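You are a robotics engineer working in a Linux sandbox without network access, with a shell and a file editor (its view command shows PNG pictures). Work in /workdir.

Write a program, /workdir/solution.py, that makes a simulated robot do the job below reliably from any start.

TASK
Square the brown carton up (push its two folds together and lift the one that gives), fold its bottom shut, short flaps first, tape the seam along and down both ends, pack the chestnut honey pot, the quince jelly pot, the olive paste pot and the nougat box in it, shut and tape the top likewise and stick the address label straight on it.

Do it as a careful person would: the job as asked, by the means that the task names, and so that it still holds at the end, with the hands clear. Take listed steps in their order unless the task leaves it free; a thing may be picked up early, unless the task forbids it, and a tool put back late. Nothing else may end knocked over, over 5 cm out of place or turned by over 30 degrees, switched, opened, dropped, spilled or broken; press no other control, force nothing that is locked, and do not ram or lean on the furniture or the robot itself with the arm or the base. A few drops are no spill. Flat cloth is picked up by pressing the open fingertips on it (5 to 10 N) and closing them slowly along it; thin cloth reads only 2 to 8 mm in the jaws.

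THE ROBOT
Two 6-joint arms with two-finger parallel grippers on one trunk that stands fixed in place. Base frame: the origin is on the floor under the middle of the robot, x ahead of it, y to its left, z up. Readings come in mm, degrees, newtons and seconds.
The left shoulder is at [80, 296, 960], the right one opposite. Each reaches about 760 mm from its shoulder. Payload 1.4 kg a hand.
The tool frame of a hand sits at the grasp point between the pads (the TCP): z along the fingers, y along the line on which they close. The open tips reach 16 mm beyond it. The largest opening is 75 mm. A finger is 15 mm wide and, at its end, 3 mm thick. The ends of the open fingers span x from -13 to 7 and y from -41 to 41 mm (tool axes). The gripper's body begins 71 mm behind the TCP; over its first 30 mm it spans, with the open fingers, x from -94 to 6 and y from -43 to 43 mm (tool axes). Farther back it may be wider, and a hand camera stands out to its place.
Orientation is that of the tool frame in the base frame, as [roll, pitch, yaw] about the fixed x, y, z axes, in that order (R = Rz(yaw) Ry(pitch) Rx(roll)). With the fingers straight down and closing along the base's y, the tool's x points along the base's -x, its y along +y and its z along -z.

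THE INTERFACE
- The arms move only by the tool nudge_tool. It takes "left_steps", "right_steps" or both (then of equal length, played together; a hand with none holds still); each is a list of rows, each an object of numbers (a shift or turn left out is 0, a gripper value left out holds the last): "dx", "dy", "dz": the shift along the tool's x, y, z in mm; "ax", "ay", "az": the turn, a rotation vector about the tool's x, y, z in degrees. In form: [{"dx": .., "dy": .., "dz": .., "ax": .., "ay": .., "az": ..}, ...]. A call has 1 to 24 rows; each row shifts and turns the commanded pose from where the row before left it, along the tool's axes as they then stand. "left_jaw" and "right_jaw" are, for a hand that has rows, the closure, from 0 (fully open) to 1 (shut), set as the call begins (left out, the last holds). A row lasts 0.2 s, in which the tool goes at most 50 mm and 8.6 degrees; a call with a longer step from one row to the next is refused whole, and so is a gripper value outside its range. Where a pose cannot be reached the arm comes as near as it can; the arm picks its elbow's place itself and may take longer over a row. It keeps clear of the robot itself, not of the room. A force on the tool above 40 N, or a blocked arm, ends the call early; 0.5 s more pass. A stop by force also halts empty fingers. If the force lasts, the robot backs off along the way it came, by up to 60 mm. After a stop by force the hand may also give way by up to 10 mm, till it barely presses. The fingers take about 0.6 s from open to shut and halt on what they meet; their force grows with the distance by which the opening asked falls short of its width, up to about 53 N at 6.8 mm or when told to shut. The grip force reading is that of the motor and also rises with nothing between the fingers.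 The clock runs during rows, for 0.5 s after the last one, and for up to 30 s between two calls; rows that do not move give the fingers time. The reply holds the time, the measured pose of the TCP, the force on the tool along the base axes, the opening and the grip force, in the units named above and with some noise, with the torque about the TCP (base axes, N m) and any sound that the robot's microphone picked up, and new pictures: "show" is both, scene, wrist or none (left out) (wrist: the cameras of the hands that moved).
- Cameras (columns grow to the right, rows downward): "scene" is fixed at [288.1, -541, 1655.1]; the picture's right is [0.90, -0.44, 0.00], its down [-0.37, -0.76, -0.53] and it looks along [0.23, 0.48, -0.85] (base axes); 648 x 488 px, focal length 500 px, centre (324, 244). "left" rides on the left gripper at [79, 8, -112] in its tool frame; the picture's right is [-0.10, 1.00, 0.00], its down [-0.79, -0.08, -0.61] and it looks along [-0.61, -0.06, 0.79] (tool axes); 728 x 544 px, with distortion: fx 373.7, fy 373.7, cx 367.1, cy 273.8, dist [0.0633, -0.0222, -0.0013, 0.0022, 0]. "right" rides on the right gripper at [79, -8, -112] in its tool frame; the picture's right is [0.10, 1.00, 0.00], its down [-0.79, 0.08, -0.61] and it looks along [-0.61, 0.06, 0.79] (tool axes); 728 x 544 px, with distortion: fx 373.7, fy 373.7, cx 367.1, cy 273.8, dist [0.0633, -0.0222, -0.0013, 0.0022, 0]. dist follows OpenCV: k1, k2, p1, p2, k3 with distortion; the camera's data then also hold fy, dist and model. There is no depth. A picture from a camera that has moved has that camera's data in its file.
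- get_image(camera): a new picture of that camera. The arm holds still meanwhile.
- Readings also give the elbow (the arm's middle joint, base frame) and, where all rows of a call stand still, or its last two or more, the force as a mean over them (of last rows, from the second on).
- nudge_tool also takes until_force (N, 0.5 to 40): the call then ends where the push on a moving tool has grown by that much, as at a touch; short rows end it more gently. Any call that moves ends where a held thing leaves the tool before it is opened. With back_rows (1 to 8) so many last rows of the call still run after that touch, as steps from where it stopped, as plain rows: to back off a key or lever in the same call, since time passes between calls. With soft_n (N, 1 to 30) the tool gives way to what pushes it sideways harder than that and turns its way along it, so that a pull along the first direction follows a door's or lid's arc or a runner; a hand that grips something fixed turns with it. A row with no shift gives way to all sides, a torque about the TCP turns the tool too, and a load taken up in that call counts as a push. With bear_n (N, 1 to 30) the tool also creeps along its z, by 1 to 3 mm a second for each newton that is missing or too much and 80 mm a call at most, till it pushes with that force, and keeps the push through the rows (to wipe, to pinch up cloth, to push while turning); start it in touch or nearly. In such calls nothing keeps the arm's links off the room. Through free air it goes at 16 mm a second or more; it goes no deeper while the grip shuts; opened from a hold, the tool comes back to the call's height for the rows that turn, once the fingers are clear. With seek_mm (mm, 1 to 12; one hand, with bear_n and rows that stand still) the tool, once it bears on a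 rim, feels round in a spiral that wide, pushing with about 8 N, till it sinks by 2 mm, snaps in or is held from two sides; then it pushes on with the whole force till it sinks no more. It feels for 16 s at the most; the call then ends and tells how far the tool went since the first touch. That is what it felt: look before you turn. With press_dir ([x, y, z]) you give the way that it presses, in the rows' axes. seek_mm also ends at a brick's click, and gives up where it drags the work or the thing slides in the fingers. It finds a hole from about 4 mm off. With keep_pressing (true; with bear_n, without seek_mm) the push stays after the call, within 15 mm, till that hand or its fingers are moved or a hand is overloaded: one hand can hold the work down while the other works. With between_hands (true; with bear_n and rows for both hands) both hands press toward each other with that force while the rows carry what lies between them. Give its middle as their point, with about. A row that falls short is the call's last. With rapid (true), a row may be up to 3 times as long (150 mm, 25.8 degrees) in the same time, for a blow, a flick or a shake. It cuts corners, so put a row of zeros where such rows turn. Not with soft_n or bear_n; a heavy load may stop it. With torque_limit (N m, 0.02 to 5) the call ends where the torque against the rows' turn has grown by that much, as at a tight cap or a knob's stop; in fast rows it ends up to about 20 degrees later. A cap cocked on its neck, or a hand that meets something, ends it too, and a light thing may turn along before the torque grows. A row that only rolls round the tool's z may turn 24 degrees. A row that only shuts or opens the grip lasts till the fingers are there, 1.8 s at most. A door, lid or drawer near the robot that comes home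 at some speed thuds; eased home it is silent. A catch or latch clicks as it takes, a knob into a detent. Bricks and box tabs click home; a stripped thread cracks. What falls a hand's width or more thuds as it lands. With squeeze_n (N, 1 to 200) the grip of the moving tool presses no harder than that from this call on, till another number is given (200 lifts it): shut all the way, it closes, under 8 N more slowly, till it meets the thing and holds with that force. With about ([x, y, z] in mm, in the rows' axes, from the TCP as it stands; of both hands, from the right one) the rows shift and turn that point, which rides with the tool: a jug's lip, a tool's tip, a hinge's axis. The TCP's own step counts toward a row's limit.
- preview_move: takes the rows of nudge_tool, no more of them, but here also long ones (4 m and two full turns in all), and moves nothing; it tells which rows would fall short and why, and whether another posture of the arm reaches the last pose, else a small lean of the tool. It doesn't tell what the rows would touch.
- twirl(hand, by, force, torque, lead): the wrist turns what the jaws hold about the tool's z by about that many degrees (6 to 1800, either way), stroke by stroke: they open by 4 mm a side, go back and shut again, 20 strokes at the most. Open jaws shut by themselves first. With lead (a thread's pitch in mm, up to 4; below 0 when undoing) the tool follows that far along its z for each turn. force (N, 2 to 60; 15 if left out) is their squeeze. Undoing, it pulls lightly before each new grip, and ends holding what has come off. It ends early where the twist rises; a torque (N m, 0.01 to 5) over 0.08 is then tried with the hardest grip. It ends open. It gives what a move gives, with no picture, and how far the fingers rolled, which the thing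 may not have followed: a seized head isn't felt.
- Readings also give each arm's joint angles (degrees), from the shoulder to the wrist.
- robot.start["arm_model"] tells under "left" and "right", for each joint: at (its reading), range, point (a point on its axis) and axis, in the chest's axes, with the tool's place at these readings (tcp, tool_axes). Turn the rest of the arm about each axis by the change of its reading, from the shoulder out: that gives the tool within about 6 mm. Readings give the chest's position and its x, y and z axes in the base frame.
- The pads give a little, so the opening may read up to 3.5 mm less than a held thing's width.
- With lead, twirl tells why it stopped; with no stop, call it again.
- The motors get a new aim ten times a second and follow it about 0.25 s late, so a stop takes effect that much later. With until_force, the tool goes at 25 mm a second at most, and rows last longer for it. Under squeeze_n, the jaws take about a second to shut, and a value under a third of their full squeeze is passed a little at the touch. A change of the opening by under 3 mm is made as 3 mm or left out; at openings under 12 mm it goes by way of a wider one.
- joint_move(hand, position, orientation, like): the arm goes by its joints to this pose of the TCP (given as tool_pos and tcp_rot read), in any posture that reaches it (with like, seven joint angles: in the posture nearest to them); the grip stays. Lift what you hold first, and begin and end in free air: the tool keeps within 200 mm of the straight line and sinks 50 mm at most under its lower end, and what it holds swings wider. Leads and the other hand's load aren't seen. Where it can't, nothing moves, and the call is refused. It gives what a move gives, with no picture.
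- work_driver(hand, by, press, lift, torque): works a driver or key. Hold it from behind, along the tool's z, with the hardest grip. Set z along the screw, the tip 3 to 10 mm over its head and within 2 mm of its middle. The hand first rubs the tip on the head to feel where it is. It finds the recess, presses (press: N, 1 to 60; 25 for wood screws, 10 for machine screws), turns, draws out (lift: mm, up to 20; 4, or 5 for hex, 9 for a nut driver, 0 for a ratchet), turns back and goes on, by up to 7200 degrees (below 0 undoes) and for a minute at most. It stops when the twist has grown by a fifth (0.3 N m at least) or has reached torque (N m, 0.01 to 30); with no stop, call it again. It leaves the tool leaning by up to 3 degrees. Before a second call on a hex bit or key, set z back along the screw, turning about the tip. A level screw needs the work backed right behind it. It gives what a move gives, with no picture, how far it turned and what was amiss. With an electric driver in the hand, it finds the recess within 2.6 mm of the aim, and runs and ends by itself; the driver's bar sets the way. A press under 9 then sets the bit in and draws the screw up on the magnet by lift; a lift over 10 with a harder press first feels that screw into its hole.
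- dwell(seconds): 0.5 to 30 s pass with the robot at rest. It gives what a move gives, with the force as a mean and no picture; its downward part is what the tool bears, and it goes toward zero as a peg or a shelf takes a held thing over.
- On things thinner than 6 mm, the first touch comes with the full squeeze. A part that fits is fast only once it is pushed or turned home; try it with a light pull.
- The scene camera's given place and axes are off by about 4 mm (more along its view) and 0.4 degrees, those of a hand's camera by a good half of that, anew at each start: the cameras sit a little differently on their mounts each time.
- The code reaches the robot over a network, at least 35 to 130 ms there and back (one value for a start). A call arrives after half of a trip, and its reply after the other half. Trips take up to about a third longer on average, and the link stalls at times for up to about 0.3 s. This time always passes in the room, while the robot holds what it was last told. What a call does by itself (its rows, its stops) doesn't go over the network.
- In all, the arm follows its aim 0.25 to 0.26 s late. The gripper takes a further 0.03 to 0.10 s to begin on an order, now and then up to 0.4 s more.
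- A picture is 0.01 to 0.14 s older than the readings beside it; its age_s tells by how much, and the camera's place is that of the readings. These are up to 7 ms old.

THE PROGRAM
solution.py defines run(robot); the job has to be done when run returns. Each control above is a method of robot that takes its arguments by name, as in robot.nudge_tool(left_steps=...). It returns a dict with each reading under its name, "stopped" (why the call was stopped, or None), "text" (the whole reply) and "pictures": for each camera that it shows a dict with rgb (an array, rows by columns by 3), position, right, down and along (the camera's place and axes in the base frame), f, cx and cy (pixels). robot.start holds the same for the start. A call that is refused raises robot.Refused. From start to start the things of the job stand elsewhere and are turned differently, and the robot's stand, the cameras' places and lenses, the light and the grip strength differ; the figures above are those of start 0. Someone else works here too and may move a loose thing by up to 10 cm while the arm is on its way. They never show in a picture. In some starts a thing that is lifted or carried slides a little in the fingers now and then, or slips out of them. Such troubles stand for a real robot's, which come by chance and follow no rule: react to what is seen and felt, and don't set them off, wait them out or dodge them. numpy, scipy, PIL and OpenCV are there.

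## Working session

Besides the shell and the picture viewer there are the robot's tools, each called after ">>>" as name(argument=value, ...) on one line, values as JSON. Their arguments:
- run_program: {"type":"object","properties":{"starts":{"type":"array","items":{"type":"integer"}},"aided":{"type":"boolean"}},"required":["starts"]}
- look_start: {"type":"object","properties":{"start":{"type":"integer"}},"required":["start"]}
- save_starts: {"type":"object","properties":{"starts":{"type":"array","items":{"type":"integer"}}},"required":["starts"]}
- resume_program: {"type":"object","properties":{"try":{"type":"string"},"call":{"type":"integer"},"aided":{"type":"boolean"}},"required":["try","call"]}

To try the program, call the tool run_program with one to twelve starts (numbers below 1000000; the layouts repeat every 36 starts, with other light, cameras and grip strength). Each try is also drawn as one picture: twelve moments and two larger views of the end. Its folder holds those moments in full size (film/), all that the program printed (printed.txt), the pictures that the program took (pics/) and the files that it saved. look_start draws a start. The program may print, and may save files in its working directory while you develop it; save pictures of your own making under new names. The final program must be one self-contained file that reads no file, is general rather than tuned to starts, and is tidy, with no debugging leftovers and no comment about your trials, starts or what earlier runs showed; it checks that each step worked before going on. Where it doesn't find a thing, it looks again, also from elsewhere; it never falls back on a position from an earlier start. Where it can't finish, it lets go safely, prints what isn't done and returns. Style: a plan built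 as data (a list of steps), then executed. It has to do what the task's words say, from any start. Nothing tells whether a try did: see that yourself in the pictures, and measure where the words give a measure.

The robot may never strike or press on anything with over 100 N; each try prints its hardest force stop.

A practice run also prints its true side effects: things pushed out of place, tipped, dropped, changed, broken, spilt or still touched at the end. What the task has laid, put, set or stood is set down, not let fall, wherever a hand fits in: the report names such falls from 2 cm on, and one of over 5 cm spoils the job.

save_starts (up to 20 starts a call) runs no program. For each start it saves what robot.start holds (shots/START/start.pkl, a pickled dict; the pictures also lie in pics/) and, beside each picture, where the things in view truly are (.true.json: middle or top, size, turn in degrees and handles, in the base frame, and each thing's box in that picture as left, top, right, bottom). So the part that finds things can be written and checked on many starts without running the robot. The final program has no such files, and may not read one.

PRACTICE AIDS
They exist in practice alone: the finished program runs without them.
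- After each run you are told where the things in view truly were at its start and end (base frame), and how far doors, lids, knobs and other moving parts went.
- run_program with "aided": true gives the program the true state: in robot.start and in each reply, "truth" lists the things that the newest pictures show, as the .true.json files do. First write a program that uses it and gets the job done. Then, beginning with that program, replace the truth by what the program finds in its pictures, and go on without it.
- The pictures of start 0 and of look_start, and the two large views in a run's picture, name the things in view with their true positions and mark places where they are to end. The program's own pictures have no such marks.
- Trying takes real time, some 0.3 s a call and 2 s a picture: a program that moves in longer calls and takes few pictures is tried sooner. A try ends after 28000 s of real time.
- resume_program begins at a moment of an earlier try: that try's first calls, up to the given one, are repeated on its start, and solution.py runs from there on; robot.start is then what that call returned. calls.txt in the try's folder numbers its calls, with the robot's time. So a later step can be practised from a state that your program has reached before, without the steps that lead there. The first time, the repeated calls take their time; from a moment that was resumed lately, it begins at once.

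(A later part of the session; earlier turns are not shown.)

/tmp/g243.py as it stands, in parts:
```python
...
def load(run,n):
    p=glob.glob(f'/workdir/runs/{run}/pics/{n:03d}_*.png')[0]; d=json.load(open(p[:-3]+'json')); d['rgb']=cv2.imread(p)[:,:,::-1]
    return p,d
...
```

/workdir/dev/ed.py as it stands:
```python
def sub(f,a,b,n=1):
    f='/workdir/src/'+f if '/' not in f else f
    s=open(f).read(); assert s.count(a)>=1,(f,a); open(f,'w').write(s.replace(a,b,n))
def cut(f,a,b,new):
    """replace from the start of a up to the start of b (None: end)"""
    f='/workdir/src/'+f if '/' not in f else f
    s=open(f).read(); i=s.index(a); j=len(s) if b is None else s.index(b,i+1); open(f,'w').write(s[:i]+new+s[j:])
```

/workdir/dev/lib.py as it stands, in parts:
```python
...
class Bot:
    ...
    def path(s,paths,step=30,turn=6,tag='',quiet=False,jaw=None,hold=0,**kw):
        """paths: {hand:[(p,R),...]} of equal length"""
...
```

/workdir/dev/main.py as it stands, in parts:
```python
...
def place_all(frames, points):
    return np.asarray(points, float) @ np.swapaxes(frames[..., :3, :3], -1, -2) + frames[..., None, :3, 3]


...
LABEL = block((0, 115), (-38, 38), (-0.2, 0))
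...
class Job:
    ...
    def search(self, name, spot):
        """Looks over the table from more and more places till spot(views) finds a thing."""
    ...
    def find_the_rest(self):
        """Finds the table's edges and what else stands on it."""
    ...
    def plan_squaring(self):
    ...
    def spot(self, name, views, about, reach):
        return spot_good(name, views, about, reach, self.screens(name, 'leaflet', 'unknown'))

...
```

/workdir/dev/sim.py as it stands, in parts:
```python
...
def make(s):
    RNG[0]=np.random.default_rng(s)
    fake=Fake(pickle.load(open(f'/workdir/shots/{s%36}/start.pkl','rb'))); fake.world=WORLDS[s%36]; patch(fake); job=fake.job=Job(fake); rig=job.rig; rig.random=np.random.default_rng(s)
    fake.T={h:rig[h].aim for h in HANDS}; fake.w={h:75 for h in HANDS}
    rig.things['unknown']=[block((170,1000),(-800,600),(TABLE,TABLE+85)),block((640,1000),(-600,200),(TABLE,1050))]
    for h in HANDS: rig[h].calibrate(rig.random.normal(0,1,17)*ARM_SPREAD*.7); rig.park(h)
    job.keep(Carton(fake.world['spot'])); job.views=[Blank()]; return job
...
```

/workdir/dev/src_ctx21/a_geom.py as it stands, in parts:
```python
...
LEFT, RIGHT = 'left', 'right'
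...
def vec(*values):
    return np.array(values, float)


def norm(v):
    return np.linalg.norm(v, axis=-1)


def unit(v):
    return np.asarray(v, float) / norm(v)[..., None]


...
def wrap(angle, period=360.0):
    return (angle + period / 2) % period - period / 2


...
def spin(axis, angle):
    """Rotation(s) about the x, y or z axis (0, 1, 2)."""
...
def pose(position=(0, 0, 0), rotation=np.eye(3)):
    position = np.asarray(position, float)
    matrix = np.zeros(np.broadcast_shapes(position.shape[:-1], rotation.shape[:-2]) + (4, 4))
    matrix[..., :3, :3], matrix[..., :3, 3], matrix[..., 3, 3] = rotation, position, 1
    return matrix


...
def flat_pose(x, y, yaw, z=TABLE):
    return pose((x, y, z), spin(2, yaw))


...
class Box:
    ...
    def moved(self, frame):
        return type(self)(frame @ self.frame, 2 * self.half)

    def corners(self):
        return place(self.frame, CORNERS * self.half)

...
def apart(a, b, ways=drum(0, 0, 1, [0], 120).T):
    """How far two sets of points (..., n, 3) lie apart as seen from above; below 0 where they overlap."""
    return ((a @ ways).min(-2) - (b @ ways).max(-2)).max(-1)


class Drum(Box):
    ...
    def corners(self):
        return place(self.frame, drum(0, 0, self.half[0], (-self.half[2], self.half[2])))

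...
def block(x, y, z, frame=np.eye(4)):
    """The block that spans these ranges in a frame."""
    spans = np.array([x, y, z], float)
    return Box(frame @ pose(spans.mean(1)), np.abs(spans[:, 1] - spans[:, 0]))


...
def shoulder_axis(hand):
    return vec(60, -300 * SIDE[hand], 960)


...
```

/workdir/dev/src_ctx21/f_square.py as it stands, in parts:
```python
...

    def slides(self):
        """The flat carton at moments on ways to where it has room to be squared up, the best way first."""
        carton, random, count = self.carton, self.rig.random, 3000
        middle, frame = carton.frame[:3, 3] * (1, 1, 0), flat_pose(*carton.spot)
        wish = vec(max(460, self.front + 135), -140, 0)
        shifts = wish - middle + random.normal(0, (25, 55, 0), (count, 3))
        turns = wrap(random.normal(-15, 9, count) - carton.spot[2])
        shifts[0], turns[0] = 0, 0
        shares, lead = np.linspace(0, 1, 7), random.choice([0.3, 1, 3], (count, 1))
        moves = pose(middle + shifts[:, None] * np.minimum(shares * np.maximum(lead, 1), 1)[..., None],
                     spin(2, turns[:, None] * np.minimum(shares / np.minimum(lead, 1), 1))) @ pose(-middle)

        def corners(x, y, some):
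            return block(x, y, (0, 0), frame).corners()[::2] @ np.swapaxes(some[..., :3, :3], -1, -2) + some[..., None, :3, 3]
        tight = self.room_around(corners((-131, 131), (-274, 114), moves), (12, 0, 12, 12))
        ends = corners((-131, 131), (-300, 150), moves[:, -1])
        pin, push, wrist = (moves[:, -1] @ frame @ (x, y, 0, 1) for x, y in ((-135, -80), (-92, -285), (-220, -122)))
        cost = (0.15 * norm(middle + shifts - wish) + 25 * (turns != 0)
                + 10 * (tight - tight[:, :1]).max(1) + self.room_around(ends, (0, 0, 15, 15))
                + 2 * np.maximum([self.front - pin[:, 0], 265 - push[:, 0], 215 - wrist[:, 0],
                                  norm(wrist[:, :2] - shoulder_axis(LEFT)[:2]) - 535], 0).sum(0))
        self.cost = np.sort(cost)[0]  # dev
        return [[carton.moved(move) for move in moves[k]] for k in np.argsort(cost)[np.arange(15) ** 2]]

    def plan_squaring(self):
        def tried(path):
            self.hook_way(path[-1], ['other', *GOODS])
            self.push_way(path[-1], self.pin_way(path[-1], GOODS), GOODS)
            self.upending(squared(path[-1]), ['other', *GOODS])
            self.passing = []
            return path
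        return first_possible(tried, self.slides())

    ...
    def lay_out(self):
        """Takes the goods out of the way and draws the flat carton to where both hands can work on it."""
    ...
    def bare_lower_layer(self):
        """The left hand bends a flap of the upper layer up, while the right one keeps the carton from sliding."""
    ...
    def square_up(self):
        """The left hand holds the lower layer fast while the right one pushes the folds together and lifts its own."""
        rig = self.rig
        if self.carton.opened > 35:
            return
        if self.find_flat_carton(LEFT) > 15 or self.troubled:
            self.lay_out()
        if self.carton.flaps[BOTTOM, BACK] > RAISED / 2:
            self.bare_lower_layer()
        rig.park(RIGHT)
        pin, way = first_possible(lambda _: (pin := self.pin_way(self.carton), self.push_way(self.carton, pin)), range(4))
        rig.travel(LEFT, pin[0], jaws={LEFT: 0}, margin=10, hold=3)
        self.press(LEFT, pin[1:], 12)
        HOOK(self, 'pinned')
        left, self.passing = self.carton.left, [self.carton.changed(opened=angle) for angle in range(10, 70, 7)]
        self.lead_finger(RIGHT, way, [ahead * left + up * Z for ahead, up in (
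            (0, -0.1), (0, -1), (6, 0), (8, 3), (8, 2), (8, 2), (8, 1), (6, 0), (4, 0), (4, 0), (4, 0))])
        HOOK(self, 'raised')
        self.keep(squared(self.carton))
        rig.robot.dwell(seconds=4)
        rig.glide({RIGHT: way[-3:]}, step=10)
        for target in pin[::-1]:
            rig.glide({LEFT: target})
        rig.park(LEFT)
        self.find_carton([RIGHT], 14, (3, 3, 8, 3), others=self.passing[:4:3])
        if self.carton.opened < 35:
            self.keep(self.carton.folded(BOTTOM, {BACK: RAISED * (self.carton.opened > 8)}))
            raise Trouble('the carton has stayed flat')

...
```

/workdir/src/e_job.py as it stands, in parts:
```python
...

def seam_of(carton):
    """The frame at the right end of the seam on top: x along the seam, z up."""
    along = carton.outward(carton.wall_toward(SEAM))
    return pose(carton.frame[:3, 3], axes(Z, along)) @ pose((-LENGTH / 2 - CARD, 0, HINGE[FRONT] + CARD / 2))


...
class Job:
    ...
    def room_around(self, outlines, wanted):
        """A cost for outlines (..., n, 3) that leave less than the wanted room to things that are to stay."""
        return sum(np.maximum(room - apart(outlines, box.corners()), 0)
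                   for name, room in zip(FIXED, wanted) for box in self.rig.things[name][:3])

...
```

View /workdir/v/m.png

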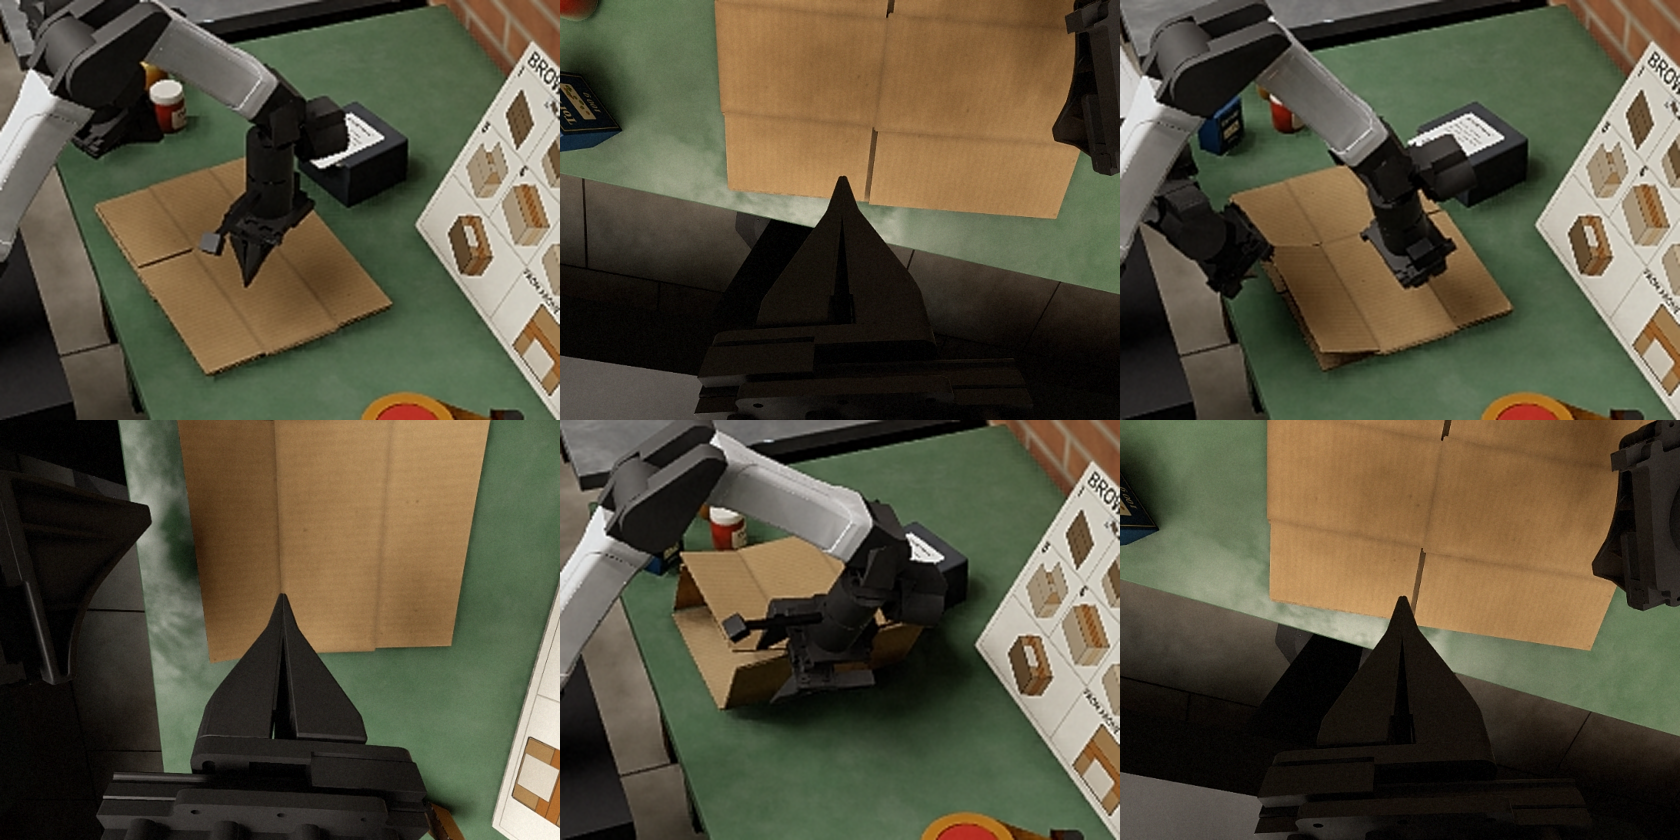

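```bash
cd /workdir/dev; cat > /tmp/g.py <<'E'
import sys; sys.path.insert(0,'/workdir/dev')
from dv import *
import json
r='/workdir/runs/120_start405/pics/'
j=json.load(open(r+'163_scene.json'))
def bp(u,v,z):
    d=np.array(j['along'])+np.array(j['right'])*(u-j['cx'])/j['f']+np.array(j['down'])*(v-j['cy'])/j['f']; p=np.array(j['position']); return p+d*(z-p[2])/d[2]
L=pickle.load(open('worlds.pkl','rb'))[9]['label']; lc=LABEL.moved(L).corners()
print('label',lc[::2,:2].round())
for tag,(fr,nr,nl) in {'163':[(391,305),(208,373),(96,204)],'189':[(391,309),(202,368),(110,198)]}.items():
    fr,nr,nl=[bp(170+u/2,110+v/2,726) for u,v in(fr,nr,nl)]
    fl=fr+nl-nr; n=unit(np.cross(nl-nr,Z)); print(tag,fr,fl,'gap',((lc-fr)@n).min().round())
E
python /tmp/g.py; grep -n "^def apart" -A16 ../src/a_geom.py
cat > gap.py <<'E'
from sim import *
def g(s):
    out=io.StringIO()
    with contextlib.redirect_stdout(out):
        job=make(s); job.find_the_rest()
        try: p=job.plan_squaring()
        except NoRoom: return f'{s}:NOROOM'
    c=p[-1]; o=block((-131,131),(-274,165),(0,0),flat_pose(*c.spot)).corners()
    return f"{s}: gap {apart(o,job.rig.things['label'][0].corners()):.0f} {c.spot.round().astype(int)} fr{job.front:.0f} c{job.cost:.0f} d{norm(c.spot[:2]-p[0].spot[:2]):.0f}"
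if __name__=='__main__':
    with mp.Pool(2) as p: R=p.map(g,[int(a) for a in sys.argv[1:]] or range(36))
    for k in range(0,len(R),3): print(''.join(f'{r:52s}' for r in R[k:k+3]))
E
time OPENBLAS_NUM_THREADS=1 python gap.py
```

```text
label [[579. -66.]
 [555.   7.]
 [688. -30.]
 [664.  42.]]
163 [ 597.3 -255.   726. ] [542.7 117.4 726. ] gap -4.0
189 [ 594.4 -262.   726. ] [566.2 106.3 726. ] gap -19.0
178:def apart(a, b, ways=drum(0, 0, 1, [0], 120).T):
179-    """How far two sets of points (..., n, 3) lie apart as seen from above; below 0 where they overlap."""
180-    return ((a @ ways).min(-2) - (b @ ways).max(-2)).max(-1)
181-
182-
183-class Drum(Box):
184-    """A cylinder about its own z axis."""
185-
186-    def corners(self):
187-        return place(self.frame, drum(0, 0, self.half[0], (-self.half[2], self.half[2])))
188-
189-    def beyond(self, local):
190-        return np.stack([norm(local[..., :2]), np.abs(local[..., 2])], -1) - self.half[1:]
191-
192-
193-class Balls:
194-    """Room that is kept free for an arm."""
0: gap 10 [488 -41 -25] fr300 c29 d56               1: gap 16 [431 -67   2] fr250 c45 d68               2: gap -32 [ 483 -191  -29] fr250 c104 d55          
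3: gap -14 [451 -99  -6] fr200 c65 d64              4: gap 1 [ 453 -119   -8] fr200 c34 d59             5: gap -1 [499 -77 -33] fr250 c44 d131              
6: gap -17 [459 -41  -9] fr155 c71 d55              7: gap -9 [ 478 -140  -23] fr300 c36 d70            8: gap 31 [459 -25  -1] fr250 c31 d27               
9: gap 4 [423 -57   7] fr250 c29 d151               10: gap -26 [449 -10   0] fr155 c154 d76            11: gap -54 [494 -37 -24] fr200 c222 d168           
12: gap 4 [ 472 -116  -19] fr250 c33 d69            13: gap 7 [ 468 -125  -24] fr250 c34 d121           14: gap 2 [514 -56 -37] fr250 c28 d72               
15: gap -12 [ 466 -105  -21] fr250 c32 d111         16: gap -9 [466 -55  -3] fr200 c56 d75              17: gap 3 [466 -76 -23] fr200 c35 d49               
18: gap -5 [466 -60  -6] fr200 c58 d73              19: gap -38 [ 454 -148  -12] fr155 c134 d61         20: gap -9 [483 -87 -27] fr300 c28 d44              
21: gap -9 [ 487 -143  -29] fr300 c36 d58           22: gap 15 [457 -58   4] fr300 c25 d124             23: gap 3 [416 -60  10] fr250 c41 d117              
24: gap 8 [ 441 -172  -12] fr155 c120 d149          25: gap -8 [ 453 -103   -9] fr200 c50 d103          26: gap 70 [492 -64 -25] fr300 c26 d11              
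27: gap -8 [ 482 -136  -28] fr250 c35 d52           28: gap 7 [459 -11  -9] fr200 c34 d38               29: gap 1 [440 -44  10] fr250 c28 d97               
30: gap 75 [511 -65 -19] fr350 c25 d31              31: gap -21 [440 -93  -2] fr200 c83 d58             32: gap -7 [415 -43  14] fr250 c55 d96              
33: gap -18 [ 464 -142  -24] fr250 c59 d43          34: gap -20 [ 482 -133  -15] fr200 c51 d34          35: gap 4 [494 -61   0] fr350 c26 d109              
real	0m17.651s
user	0m30.196s
sys	0m1.827s
```

```bash
cd /workdir; for f in runs/*/log.txt; do awk -v f=$f '/^>> /{st=$2} /!address|!label/{ if (st<20) {match($0,/!(address|label).*/); print f,st,substr($0,RSTART,90)}}' $f; done | sed 's/runs.//; s/.log.txt//' | tail -30; ls runs/*/log.txt | wc -l; grep -l "^>> 4 " runs/*/log.txt | wc -l; cd dev; sed -i 's/(-274,165)/(-255,137)/' gap.py; OPENBLAS_NUM_THREADS=1 python gap.py
```

```text
090_start73 3 !address labe[672,110,795] y-137 t0 bB-11 fB-0 lB-0 rB-2 lw105 bT-3 fT0 rT1
092_start91 3 !address labe[501,66,795] y-70 t0 bB-45 fB3 lB3 rB-23 C[483,-146,728] y-104 t3 bT-1 fT1 rT
095_start127 3 !address labe[496,61,795] y-71 t0 bB-23 fB5 lB2 rB-19 C[481,-143,728] y-105 t5 bT-1 fT1 rT
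095_start127 13 !label feeder[521,70,757] y-71 t0 lw88 bT0 fT1 lT-22 rT-22
117_start299 3 !address labe[570,154,795] y-79 t0 bB-24 fB-0 lB1 rB-11 C[490,-40,722] y-100 t0 lw67 bT0 r
104
63
0: gap 38 [488 -41 -25] fr300 c29 d56               1: gap 16 [431 -67   2] fr250 c45 d68               2: gap -4 [ 483 -191  -29] fr250 c104 d55           
3: gap 14 [451 -99  -6] fr200 c65 d64               4: gap 29 [ 453 -119   -8] fr200 c34 d59            5: gap 27 [499 -77 -33] fr250 c44 d131              
6: gap 11 [459 -41  -9] fr155 c71 d55               7: gap 19 [ 478 -140  -23] fr300 c36 d70            8: gap 59 [459 -25  -1] fr250 c31 d27               
9: gap 5 [423 -57   7] fr250 c29 d151               10: gap 2 [449 -10   0] fr155 c154 d76              11: gap -26 [494 -37 -24] fr200 c222 d168           
12: gap 32 [ 472 -116  -19] fr250 c33 d69           13: gap 35 [ 468 -125  -24] fr250 c34 d121          14: gap 30 [514 -56 -37] fr250 c28 d72              
15: gap 16 [ 466 -105  -21] fr250 c32 d111          16: gap 19 [466 -55  -3] fr200 c56 d75              17: gap 31 [466 -76 -23] fr200 c35 d49              
18: gap 23 [466 -60  -6] fr200 c58 d73              19: gap -10 [ 454 -148  -12] fr155 c134 d61         20: gap 19 [483 -87 -27] fr300 c28 d44              
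21: gap 19 [ 487 -143  -29] fr300 c36 d58           22: gap 16 [457 -58   4] fr300 c25 d124             23: gap 3 [416 -60  10] fr250 c41 d117              
24: gap 36 [ 441 -172  -12] fr155 c120 d149         25: gap 20 [ 453 -103   -9] fr200 c50 d103          26: gap 98 [492 -64 -25] fr300 c26 d11              
27: gap 20 [ 482 -136  -28] fr250 c35 d52           28: gap 35 [459 -11  -9] fr200 c34 d38              29: gap 1 [440 -44  10] fr250 c28 d97               
30: gap 103 [511 -65 -19] fr350 c25 d31             31: gap 7 [440 -93  -2] fr200 c83 d58               32: gap -7 [415 -43  14] fr250 c55 d96              
33: gap 10 [ 464 -142  -24] fr250 c59 d43           34: gap 8 [ 482 -133  -15] fr200 c51 d34            35: gap 7 [494 -61   0] fr350 c26 d109              
```

```bash
cd /workdir/dev; cat > /tmp/dr.py <<'E'
import sys; sys.path.insert(0,'/workdir/dev')
from dv import *
import glob
W=pickle.load(open('worlds.pkl','rb'))
R=[]
for f in sorted(glob.glob('/workdir/runs/*/log.txt')):
    if int(f.split('/')[3][:3])<84: continue
    t=open(f).read(); s=int(re.search(r'start(\d+)',f)[1])
    m=re.findall(r'^slide \[(.*?)\] \[(.*?)\]',t,re.M)
    if not m or '>> 4' not in t: continue
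    lc=LABEL.moved(W[s%36]['label']).corners()
    gap=lambda sp:apart(block((-131,131),(-255,137),(0,0),flat_pose(*sp)).corners(),lc)
    plan=np.array(m[-1][1].split(),float)
    def sp(part,tag):
        m=re.findall(r'\['+tag+r'\].* C\[(.*?)\] y(-?\d+)',part)
        return m and np.r_[np.array(m[-1][0].split(','),float)[:2],float(m[-1][1])+90].tolist()
    a=t[t.index('>> 2'):t.index('>> 3')]; b=t[t.index('>> 3'):t.index('>> 4')]
    S=[sp(a,'end'),sp(b,'pinned'),sp(b,'raised')]
    R.append(f"{s%36:2d} {plan.round().astype(int)} g{gap(plan):.0f}:"+' '.join(f'{gap(x)-gap(plan):.0f}' if x else '?' for x in S)+' R'*b.count('RETRY'))
for k in range(0,len(R),3): print(''.join(f'{r:48s}' for r in R[k:k+3]))
E
python /tmp/dr.py
```

```text
10 [429 -28  -2] g18:4 3 -3 R                   13 [ 463 -135  -20] g40:? ? ?                   17 [474 -80 -26] g33:-2 -1 -31                  
 3 [ 461 -118   -9] g29:1 0 -2                  30 [517 -68 -29] g114:? ? ?                      5 [487 -78 -27] g41:-13 -16 -17                
 3 [ 461 -118   -9] g29:2 2 3                   10 [433 -29   1] g18:5 6 1                      13 [ 463 -144  -19] g47:-15 -15 -17             
17 [484 -90 -15] g30:-2 -4 -8                   20 [493 -92 -30] g16:? ? -1                     24 [ 460 -161  -18] g14:-2 8 -4 R               
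30 [517 -68 -27] g114:3 ? ?                     30 [524 -67 -25] g108:? 8 6                     35 [490 -59  -1] g9:3 -0 -4                     
 1 [446 -61   2] g-0:? ? ?                       3 [ 466 -120   -9] g30:-2 -7 -6                 6 [473 -60 -11] g28:? -4 -0 R                  
13 [ 463 -144  -19] g47:-15 ? ?                 19 [ 478 -134  -12] g-28:13 5 18 R              24 [ 461 -172  -16] g27:-34 -4 -7 R             
35 [490 -59  -1] g9:? -3 -10                    30 [513 -65 -21] g105:-1 2 2                     6 [460 -66 -15] g42:? ? ?                      
19 [ 468 -142  -12] g-18:3 1 -3 R               24 [ 453 -158  -19] g11:? -10 0                  4 [ 464 -123  -12] g31:-6 -9 -9                
 6 [460 -62 -13] g33:-6 -10 -6                  19 [ 462 -136  -12] g-22:-2 -4 -0               23 [ 492 -172  -30] g25:? -7 -8                 
24 [ 460 -163  -16] g20:-14 0 -1 R              10 [442 -24  -1] g13:10 10 0 R                   9 [432 -44   8] g-4:7 -12 -18                  
29 [ 480 -156  -24] g22:-11 -12 -12             14 [442 -60  -4] g67:-1 3 1                     25 [ 444 -100   -2] g7:? ? -8                   
16 [469 -73  -7] g34:-3 -4 -5                   33 [ 470 -159  -24] g23:-9 -7 -9                 0 [496 -68 -27] g59:-4 -2 -9                   
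 2 [ 475 -208  -30] g15:-3 -3 -6                 5 [494 -74 -26] g33:-3 -4 -6                    7 [ 473 -142  -24] g25:-1 0 -0                 
 8 [456 -66  -6] g108:? ? ?                     11 [441 -46  -6] g-9:-7 -9 -6                   13 [ 469 -153  -18] g54:-7 -8 -12               
30 [521 -68 -27] g112:4 4 2                     33 [ 475 -156  -24] g17:? ? ?                   34 [ 463 -130  -12] g10:-8 -8 -4                
 0 [489 -65 -20] g60:? ? -2                      8 [471 -70  -8] g111:? ? -1                    13 [ 465 -141  -19] g44:-8 -6 -10               
21 [ 491 -144  -23] g20:-2 -3 1                 30 [517 -65 -21] g103:-7 -8 -8                   8 [472 -70  -9] g112:? ? -1                    
13 [ 457 -153  -13] g48:-7 -8 -8                11 [479 -36  -9] g-21:-0 -0 5                   13 [ 462 -136  -17] g37:7 8 5                   
26 [482 -65 -24] g105:? -8 -9 R                 
```

```bash
cd /workdir; python - <<'E'
import sys; sys.path.insert(0,'dev')
from ed import sub,cut
cut('f_square.py','    def slides(self):','    def plan_squaring','''    def slides(self):
        """The flat carton at moments on ways to where it has room to be squared up, the best way first."""
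        carton, random, count = self.carton, self.rig.random, 6000
        middle, frame = carton.frame[:3, 3] * (1, 1, 0), flat_pose(*carton.spot)
        wish = vec(max(460, self.front + 135), -140, 0)
        shifts = wish - middle + random.normal((-10, 20, 0), (35, 60, 0), (count, 3))
        turns = wrap(random.normal(-15, 11, count) - carton.spot[2])
        shifts[0], turns[0] = 0, 0
        shares, lead = np.linspace(0, 1, 7), random.choice([0.3, 1, 3], (count, 1))
        moves = pose(middle + shifts[:, None] * np.minimum(shares * np.maximum(lead, 1), 1)[..., None],
                     spin(2, turns[:, None] * np.minimum(shares / np.minimum(lead, 1), 1))) @ pose(-middle)
        pin, push, wrist = (moves[:, -1] @ frame @ (x, y, 0, 1) for x, y in ((-135, -80), (-92, -285), (-220, -122)))
        cost = (0.15 * norm(middle + shifts - wish) + 25 * (turns != 0)
                + np.maximum(50 - self.gap_to_label(moves[:, -1] @ frame), 0) ** 2 / 20
                + self.room_around(flat_outlines(moves[:, -1] @ frame, (-300, 150)), (0, 0, 15, 15))
                + 2 * np.maximum([self.front - pin[:, 0], 265 - push[:, 0], 215 - wrist[:, 0],
                                  norm(wrist[:, :2] - shoulder_axis(LEFT)[:2]) - 535], 0).sum(0))
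        moves, cost = moves[np.argsort(cost)[:2000]], np.sort(cost)[:2000]
        tight = self.room_around(flat_outlines(moves @ frame, (-274, 114)), (12, 0, 12, 12))
        cost += 10 * (tight - tight[:, :1]).max(1)
        self.cost = np.sort(cost)[0]  # dev
        return [[carton.moved(move) for move in moves[k]] for k in np.argsort(cost)[np.arange(22) ** 2]]

    def gap_to_label(self, frames):
        """How far from the label's free end the flaps would rise, with the flat carton lying at these frames."""
        return apart(flat_outlines(frames, (-255, 140)), self.rig.things['label'][0].corners())

''')
sub('e_job.py','def seam_of(carton):','''def flat_outlines(frames, span):
    """Corners of a stretch of the flat carton, from right to left, as it lies at frames (..., 4, 4)."""
    return block((-131, 131), span, (0, 0)).corners()[::2] @ np.swapaxes(frames[..., :3, :3], -1, -2) + frames[..., None, :3, 3]


def seam_of(carton):''')
E
grep -n "^def place_all" -A4 src/a_geom.py; python dev/build.py; cd dev; time OPENBLAS_NUM_THREADS=1 python gap.py
```

```text
103:def place_all(frames, points):
104-    return np.asarray(points, float) @ np.swapaxes(frames[..., :3, :3], -1, -2) + frames[..., None, :3, 3]
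105-
106-
107-def shifted(frame, by):
0: gap 47 [466 -41 -21] fr300 c31 d39               1: gap 44 [407 -40  10] fr250 c40 d102              2: gap 7 [ 477 -198  -26] fr250 c194 d45            
3: gap 30 [ 460 -119  -10] fr200 c110 d66           4: gap 34 [ 459 -125  -10] fr200 c57 d64            5: gap 42 [479 -78 -30] fr250 c56 d111              
6: gap 31 [453 -61  -9] fr155 c115 d41              7: gap 43 [ 472 -161  -21] fr300 c45 d49            8: gap 59 [465 -24   1] fr250 c30 d30               
9: gap 31 [388 -18  16] fr250 c60 d202              10: gap 8 [425 -19   4] fr155 c257 d51              11: gap -2 [467 -53  -9] fr200 c154 d142            
12: gap 43 [ 466 -122  -18] fr250 c39 d60           13: gap 51 [ 468 -143  -23] fr250 c37 d106          14: gap 48 [496 -52 -30] fr250 c29 d53              
15: gap 56 [ 465 -147  -21] fr250 c38 d80           16: gap 25 [449 -62  -6] fr200 c87 d57              17: gap 37 [ 504 -103  -15] fr200 c52 d40           
18: gap 23 [447 -59   0] fr200 c95 d56              19: gap 9 [ 458 -170  -15] fr155 c269 d60           20: gap 44 [ 487 -121  -30] fr300 c36 d12           
21: gap 43 [ 466 -159  -18] fr300 c44 d41           22: gap 49 [429 -45  11] fr300 c29 d143             23: gap 14 [402 -31  12] fr250 c104 d148            
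24: gap 18 [ 443 -157  -11] fr155 c157 d146         25: gap 39 [ 458 -122   -9] fr200 c89 d101          26: gap 92 [506 -71 -32] fr300 c26 d25              
27: gap 38 [ 475 -152  -27] fr250 c60 d37           28: gap 38 [467 -15  -9] fr200 c47 d33              29: gap 37 [387   2  17] fr250 c49 d153             
30: gap 89 [503 -61 -12] fr350 c25 d22              31: gap 31 [ 452 -117   -6] fr200 c134 d58          32: gap 9 [ 464 -129  -34] fr250 c118 d66           
33: gap 25 [ 456 -157   -8] fr250 c123 d26          34: gap 34 [ 454 -152  -15] fr200 c126 d0           35: gap 54 [ 519 -127  -35] fr350 c33 d64           
real	0m24.528s
user	0m45.602s
sys	0m0.942s
```

```bash
cd /workdir; python - <<'E'
import sys; sys.path.insert(0,'dev')
from ed import sub,cut
sub('f_square.py','self.rig.random, 6000\n        middle','self.rig.random, 20000\n        middle')
sub('f_square.py','np.argsort(cost)[:2000]], np.sort(cost)[:2000]','np.argsort(cost)[:4000]], np.sort(cost)[:4000]')
sub('f_square.py','np.arange(22) ** 2]','np.arange(14) ** 3]')
sub('e_job.py','return block((-131, 131), span, (0, 0)).corners()[::2] @ np.swapaxes(frames[..., :3, :3], -1, -2) + frames[..., None, :3, 3]','return place_all(frames, block((-131, 131), span, (0, 0)).corners()[::2])')
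sub('f_square.py','''            self.bare_lower_layer()
''','''            self.bare_lower_layer()
            if self.gap_to_label(flat_pose(*self.carton.spot)) < 12:
                self.lay_out()
''')
E
python dev/build.py; cd dev; time OPENBLAS_NUM_THREADS=1 python gap.py; cat ../src/b_vision.py
```

```text
0: gap 52 [466 -46 -22] fr300 c30 d36               1: gap 42 [409 -20  15] fr250 c36 d113              2: gap 14 [ 491 -216  -29] fr250 c176 d48           
3: gap 33 [ 453 -121   -9] fr200 c105 d59           4: gap 34 [ 454 -123  -10] fr200 c53 d59            5: gap 44 [474 -78 -29] fr250 c42 d106              
6: gap 37 [463 -65 -12] fr155 c112 d50              7: gap 46 [ 478 -169  -27] fr300 c43 d47            8: gap 64 [467 -25  -3] fr250 c30 d31               
9: gap 32 [395 -30  14] fr250 c55 d188              10: gap 14 [433 -22   3] fr155 c231 d59             11: gap 6 [443 -55 -12] fr200 c143 d117             
12: gap 45 [ 463 -129  -15] fr250 c38 d54           13: gap 50 [ 473 -142  -24] fr250 c37 d109          14: gap 59 [479 -53 -27] fr250 c29 d37              
15: gap 49 [ 468 -140  -19] fr250 c38 d86           16: gap 33 [461 -69  -3] fr200 c85 d67              17: gap 39 [460 -93 -15] fr200 c50 d34              
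18: gap 32 [479 -71  -6] fr200 c94 d84              19: gap 1 [ 445 -159  -13] fr155 c267 d49           20: gap 51 [ 470 -118  -24] fr300 c33 d28           
21: gap 50 [ 484 -175  -28] fr300 c41 d27           22: gap 51 [426 -56   8] fr300 c29 d133             23: gap 20 [391 -30  17] fr250 c79 d153             
24: gap -1 [ 454 -139  -15] fr155 c146 d154         25: gap 41 [ 449 -123   -9] fr200 c83 d92           26: gap 95 [498 -67 -29] fr300 c25 d16              
27: gap 38 [ 476 -155  -28] fr250 c60 d37           28: gap 38 [481 -18  -9] fr200 c47 d33              29: gap 36 [403 -45  14] fr250 c44 d104             
30: gap 96 [507 -64 -16] fr350 c25 d26              31: gap 23 [ 442 -108   -3] fr200 c131 d53          32: gap -3 [ 436 -125  -10] fr250 c94 d39           
33: gap 14 [ 471 -153  -26] fr250 c127 d37          34: gap 23 [ 462 -143  -15] fr200 c120 d12          35: gap 53 [ 512 -118  -36] fr350 c32 d65           


# ---------------------------------------------------------------- pictures

TABLE_TINT = vec(-0.23, -0.25)


def ramp(values, zero, one):
    return np.clip((values - zero) / (one - zero), 0, 1)


def log_colours(rgb):
    """Per pixel: log(red / green), log(blue / green), log(green)."""
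    level = np.log(cv2.GaussianBlur(rgb.astype(np.float32), (0, 0), 0.8) + 4)
    return np.dstack([level[..., 0] - level[..., 1], level[..., 2] - level[..., 1], level[..., 1]])


def colour_cast(rgb):
    """A camera's colour cast and brightness, taken from the green table."""
    colours = log_colours(rgb)
    green = (colours[..., 0] < -0.05) & (colours[..., 1] < -0.1) & (colours[..., 2] > 3.8)
    if green.mean() < 0.01:
        return vec(0, 0, 4.8)
    return np.median(colours[green], 0) - np.r_[TABLE_TINT, 0]


COLOURS = {
    'table': lambda r, b, v: ramp(r, -0.04, -0.14) * ramp(b, 0, -0.1) * ramp(b, -0.85, -0.5) * ramp(v, -1.3, -0.9),
    'card': lambda r, b, v: (np.minimum(ramp(r, -0.2, 0.17), ramp(b, -0.1, -0.32)) * ramp(r, 0.5, 0.36)
                             * ramp(b, -0.85, -0.62) * ramp(v, -2.0, -1.3)),
    'red': lambda r, b, v: ramp(r, 0.1, 0.8) * ramp(b, -0.9, -0.55),
    'tape': lambda r, b, v: ramp(b, -0.45, -0.95) * ramp(r, 0.0, 0.25),
    'yellow': lambda r, b, v: ramp(r, -0.1, 0.02) * ramp(r, 0.32, 0.22) * ramp(b, -0.4, -0.52) * ramp(b, -1.0, -0.8),
    'olive': lambda r, b, v: ramp(b, -0.45, -0.75) * ramp(r, 0.1, -0.05),
    'other': lambda r, b, v: np.maximum.reduce([ramp(r, -0.18, 0), ramp(b, -0.4, -0.8), ramp(b, -0.15, 0.2)]),
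    'white': lambda r, b, v: ramp(np.hypot(r, b), 0.3, 0.1) * ramp(v, -0.1, 0.4),
    'shaded white': lambda r, b, v: ramp(np.hypot(r, b), 0.36, 0.22) * ramp(v, -0.8, -0.3),
    'blue': lambda r, b, v: ramp(b - r, 0.15, 0.6),
    'dark': lambda r, b, v: ramp(np.hypot(r + 0.06, b - 0.05), 0.26, 0.14) * ramp(v, 0.25, -0.1),
    'taped card': lambda *tint: np.minimum(COLOURS['card'](*tint) + COLOURS['tape'](*tint), 1),
    'gun': lambda *tint: np.minimum(COLOURS['red'](*tint) + COLOURS['tape'](*tint), 1),
}


def camera_frame(picture):
    axes_given = np.array([picture['right'], picture['down'], picture['along']], float).T
    return pose(picture['position'], Rotation.from_matrix(axes_given).as_matrix())


def own_hand_parts(width):
    """Convex parts of the gripper in the tool frame."""
    fingers = [[(x, s * (width / 2 + y), z) for x, y, z in
                [(-13, 0, 14), (7, 0, 14), (-13, 4, 14), (7, 4, 14), (5, 0, -68), (5, 28, -68), (5, 28, -55),
                 (-92, 0, -68), (-92, 28, -68), (-92, 0, -55), (-92, 28, -55)]] for s in (-1, 1)]
    return [np.array(finger, float) for finger in fingers] + [block((-94, 8), (-46, 46), (-112, -61)).corners()]


class View:
    """A picture free of distortion, with the camera's frame and the pixels that tell nothing."""

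    def __init__(self, camera, picture, cast):
        self.camera, self.read = camera, camera_frame(picture)
        self.frame, self.q = self.read, None
        self.focal, self.centre = vec(picture['f'], picture.get('fy', picture['f'])), vec(picture['cx'], picture['cy'])
        self.rgb = np.ascontiguousarray(picture['rgb'])
        self.hidden = np.zeros(self.rgb.shape[:2], np.uint8)
        if 'dist' in picture:
            lens = np.array([[self.focal[0], 0, self.centre[0]], [0, self.focal[1], self.centre[1]], [0, 0, 1]])
            self.rgb = cv2.undistort(self.rgb, lens, np.array(picture['dist'], float))
            inside = cv2.undistort(255 - self.hidden, lens, np.array(picture['dist'], float))
            self.hidden = cv2.dilate((inside < 250).astype(np.uint8), np.ones((5, 5)))
        self.colours = log_colours(self.rgb) - cast.astype(np.float32)
        self.likeness = {}

    def like(self, colour):
        if colour not in self.likeness:
            self.likeness[colour] = COLOURS[colour](*np.moveaxis(self.colours, 2, 0)).astype(np.float32)
        return self.likeness[colour]

    def local(self, points, frame=None):
        frame = self.frame if frame is None else frame
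        return (np.asarray(points, float) - frame[:3, 3]) @ frame[:3, :3]

    def project(self, points, frame=None):
        local = self.local(points, frame)
        return local[..., :2] / np.maximum(local[..., 2:], 8) * self.focal + self.centre

    def outline(self, parts, frame=None, grow=0):
        mask = np.zeros_like(self.hidden)
        for part in parts:
            if self.local(part, frame)[:, 2].max() > 8:
                hull = cv2.convexHull(np.clip(self.project(part, frame) * 8, -2e5, 2e5).astype(np.int32))
                cv2.fillConvexPoly(mask, hull, 1, shift=3)
        return cv2.dilate(mask, np.ones((2 * grow + 1,) * 2)) if grow else mask

    def hide_balls(self, middles, radii):
        for pixel, depth, radius in zip(self.project(middles), self.local(middles)[:, 2], radii):
            if depth > radius + 20 and np.abs(pixel).max() < 3000:
                cv2.circle(self.hidden, tuple(int(p) for p in pixel), int((radius + 5) * self.focal[0] / depth), 1, -1)

    def at(self, image, pixels, outside=0.0, order=1):
        return map_coordinates(image, [pixels[..., 1], pixels[..., 0]], order=order, cval=outside)

    def sees(self, points):
        return (self.at(self.hidden, self.project(points), 1, 0) == 0) & (self.local(points)[..., 2] > 20)

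    def sample(self, colour, points):
        """How much of the colour shows at these points; 0 where they can't be seen."""
        return self.at(self.like(colour), self.project(points)) * self.sees(points)


def rim_samples(view, frame, parts, hidden, gap):
    """Points along the outline of convex parts: (corner, corner, share), their pixels and outward normals."""
    corners, pairs, first = view.project(np.vstack(parts), frame), [], 0
    ahead = view.local(np.vstack(parts), frame)[:, 2] > 15
    for part in parts:
        hull = first + cv2.convexHull(corners[first:first + len(part)].astype(np.float32), returnPoints=False).ravel()
        if ahead[hull].all() and len(hull) > 2:
            pairs += list(zip(hull, np.roll(hull, -1)))
        first += len(part)
    pairs = np.array(pairs, int).reshape(-1, 2)
    counts = np.clip(norm(corners[pairs[:, 1]] - corners[pairs[:, 0]]) / gap + 0.7, 0, 40).astype(int)
    a, b = np.repeat(pairs, counts, 0).T
    share = np.concatenate([(np.arange(n) + 0.5) / n for n in counts if n] or [[]])[:, None]
    points = np.vstack(parts)
    pixels = view.project(points[a] * (1 - share) + points[b] * share, frame)
    along = unit(corners[b] - corners[a])
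    normals = np.c_[along[:, 1], -along[:, 0]]
    covered = view.outline(parts, frame)
    free = view.at(hidden, pixels, 1, 0) == 0
    for out in (1.6, 5):
        free &= view.at(covered, pixels + out * normals, 1, 0) == 0
    return a[free], b[free], share[free], pixels[free], normals[free]


def find_steps(view, image, hidden, pixels, normals, reach, width=3):
    """Where the image drops most along each normal: distance in pixels, and size of the drop."""
    steps = np.arange(-reach - width, reach + width + 1)
    lines = pixels[:, None] + steps[None, :, None] * normals[:, None]
    values, blind = view.at(image, lines), view.at(hidden, lines, 1, 0)
    count = 2 * reach + 1
    drop = sum(values[:, width - k:][:, :count] - values[:, width + k:][:, :count] for k in range(1, width + 1)) / width
    drop[(blind[:, :count] + blind[:, 2 * width:]) > 0] = 0
    best = np.clip((drop * (1 - 0.3 * (steps[width:-width] / reach) ** 2)).argmax(1), 1, count - 2)
    before, peak, after = (drop[np.arange(len(best)), best + k] for k in (-1, 0, 1))
    return best - reach + np.clip(0.5 * (before - after) / np.minimum(before - 2 * peak + after, -1e-6), -1, 1), peak


class Fit:
    """Fits the outlines of a model to pictures.

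    shape(values) gives {colour: convex parts}; screens, in the same form, are where outlines can't be told.
    Each camera may also lie a little off its frame. With sway, the cameras' frames depend on further
    unknowns: sway(view, extra) gives the frame.
    """

    def __init__(self, shape, guess, spread, views, reach=24, screens=(), sway=None, extra_spread=(), gap=12):
        self.shape, self.views, self.gap = shape, views, gap
        self.sway = sway or (lambda view, extra: view.frame)
        self.own, self.shared = len(guess), len(guess) + len(extra_spread)
        slack = [vec(.8, .8, .8, .12, .12, .12) if sway else vec(2.5, 2.5, 2.5, .5, .5, .5) for _ in views]
        self.prior = np.r_[guess, np.zeros(len(extra_spread) + 6 * len(views))]
        self.spread = np.concatenate([spread, extra_spread] + slack)
        self.all = self.prior.copy()
        self.hidden = [{colour: view.hidden | view.outline(parts, grow=2) for colour, parts in dict(screens).items()}
                       for view in views]
        for radius in [r for r in (48, 36, 24, 24, 16, 16, 10, 10, 6, 4, 4) if r <= reach]:
            self.improve(radius)
        self.values, self.extra = self.all[:self.own], self.all[self.own:self.shared]

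    def frame(self, index, values=None):
        values = self.all if values is None else values
        return nudged(self.sway(self.views[index], values[self.own:self.shared]), values[self.shared + 6 * index:][:6])

    def improve(self, radius):
        tiny, unit_steps = 1e-3, np.eye(len(self.all))
        shapes = [self.shape(self.all[:self.own] + tiny * step[:self.own]) for step in unit_steps[:self.own]]
        shape, slopes, misses, looked = self.shape(self.all[:self.own]), [], [], 0
        for index, view in enumerate(self.views):
            frame = self.frame(index)
            others = [*range(self.own, self.shared), *range(self.shared + 6 * index, self.shared + 6 * index + 6)]
            frames = [self.frame(index, self.all + tiny * unit_steps[k]) for k in others]
            for colour, parts in shape.items():
                hidden = self.hidden[index].get(colour, view.hidden)
                a, b, share, pixels, normals = rim_samples(view, frame, parts, hidden, self.gap)
                miss, drop = find_steps(view, view.like(colour), hidden, pixels, normals, radius)
                good, looked = drop > 0.3, looked + len(a)

                def across(model, camera):
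                    points = np.vstack(model[colour])
                    moved = view.project(points[a] * (1 - share) + points[b] * share, camera) - pixels
                    return (moved * normals).sum(1)[good] / tiny
                slope = np.zeros((good.sum(), len(self.all)))
                slope[:, :self.own] = np.transpose([across(model, frame) for model in shapes])
                slope[:, others] = np.transpose([across(shape, camera) for camera in frames])
                slopes.append(slope)
                misses.append(miss[good])
        slope, miss, scale = np.vstack(slopes), np.concatenate(misses), max(radius / 4, 0.9)
        change, stiffness = np.zeros(len(self.all)), self.spread ** -2.0
        for soften in (3, 1.5, 1, 1):
            weight = 1 / (1 + ((miss - slope @ change) / (scale * soften)) ** 2) / (2 * scale) ** 2
            system = slope.T @ (slope * weight[:, None]) + np.diag(stiffness)
            change = np.linalg.solve(system, slope.T @ (weight * miss) + stiffness * (self.prior - self.all))
        self.all = self.all + change
        self.matched = int((np.abs(miss - slope @ change) < 2).sum())
        self.quality = self.matched / max(looked, 1)


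def table_moves(about, reach, step, turns=(0,)):
    """Ways in which a thing may have been shifted on the table and turned about a point; and how far."""
    steps = np.arange(-int(reach / step), int(reach / step) + 1) * step
    x, y, yaw = np.reshape(np.meshgrid(steps, steps, turns), (3, -1))
    return pose(about + np.c_[x, y, 0 * x], spin(2, yaw)) @ pose(-about), np.hypot(x, y) + 2 * np.abs(yaw)


def match(views, marks, frames):
    """For each frame of a thing, how well its marks (colour, points, weight) show: 1 at best.

    Points may come with normals; they then count only where they face the camera.
    """
    score, turns = np.zeros(len(frames)), np.swapaxes(frames[:, :3, :3], 1, 2)
    for colour, given, weight in marks:
        given = np.asarray(given, float)
        points, shown, seen = given[:, :3] @ turns + frames[:, None, :3, 3], 0.0, 0.0
        for view in views:
            pixels = np.rint(view.project(points)).astype(int)
            column, row = (np.clip(pixels[..., k], 0, size - 1) for k, size in enumerate(view.hidden.shape[::-1]))
            sees = (view.hidden[row, column] == 0) & (column == pixels[..., 0]) & (row == pixels[..., 1])
            if given.shape[1] > 3:
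                sees &= (unit(view.frame[:3, 3] - points) * (given[:, 3:] @ turns)).sum(-1) > 0.3
            shown, seen = shown + (view.like(colour)[row, column] * sees).mean(1), seen + sees.mean(1)
        score += weight * (shown + 0.06) / (seen + 0.15)
    return score
real	0m32.686s
user	0m53.447s
sys	0m4.112s
```

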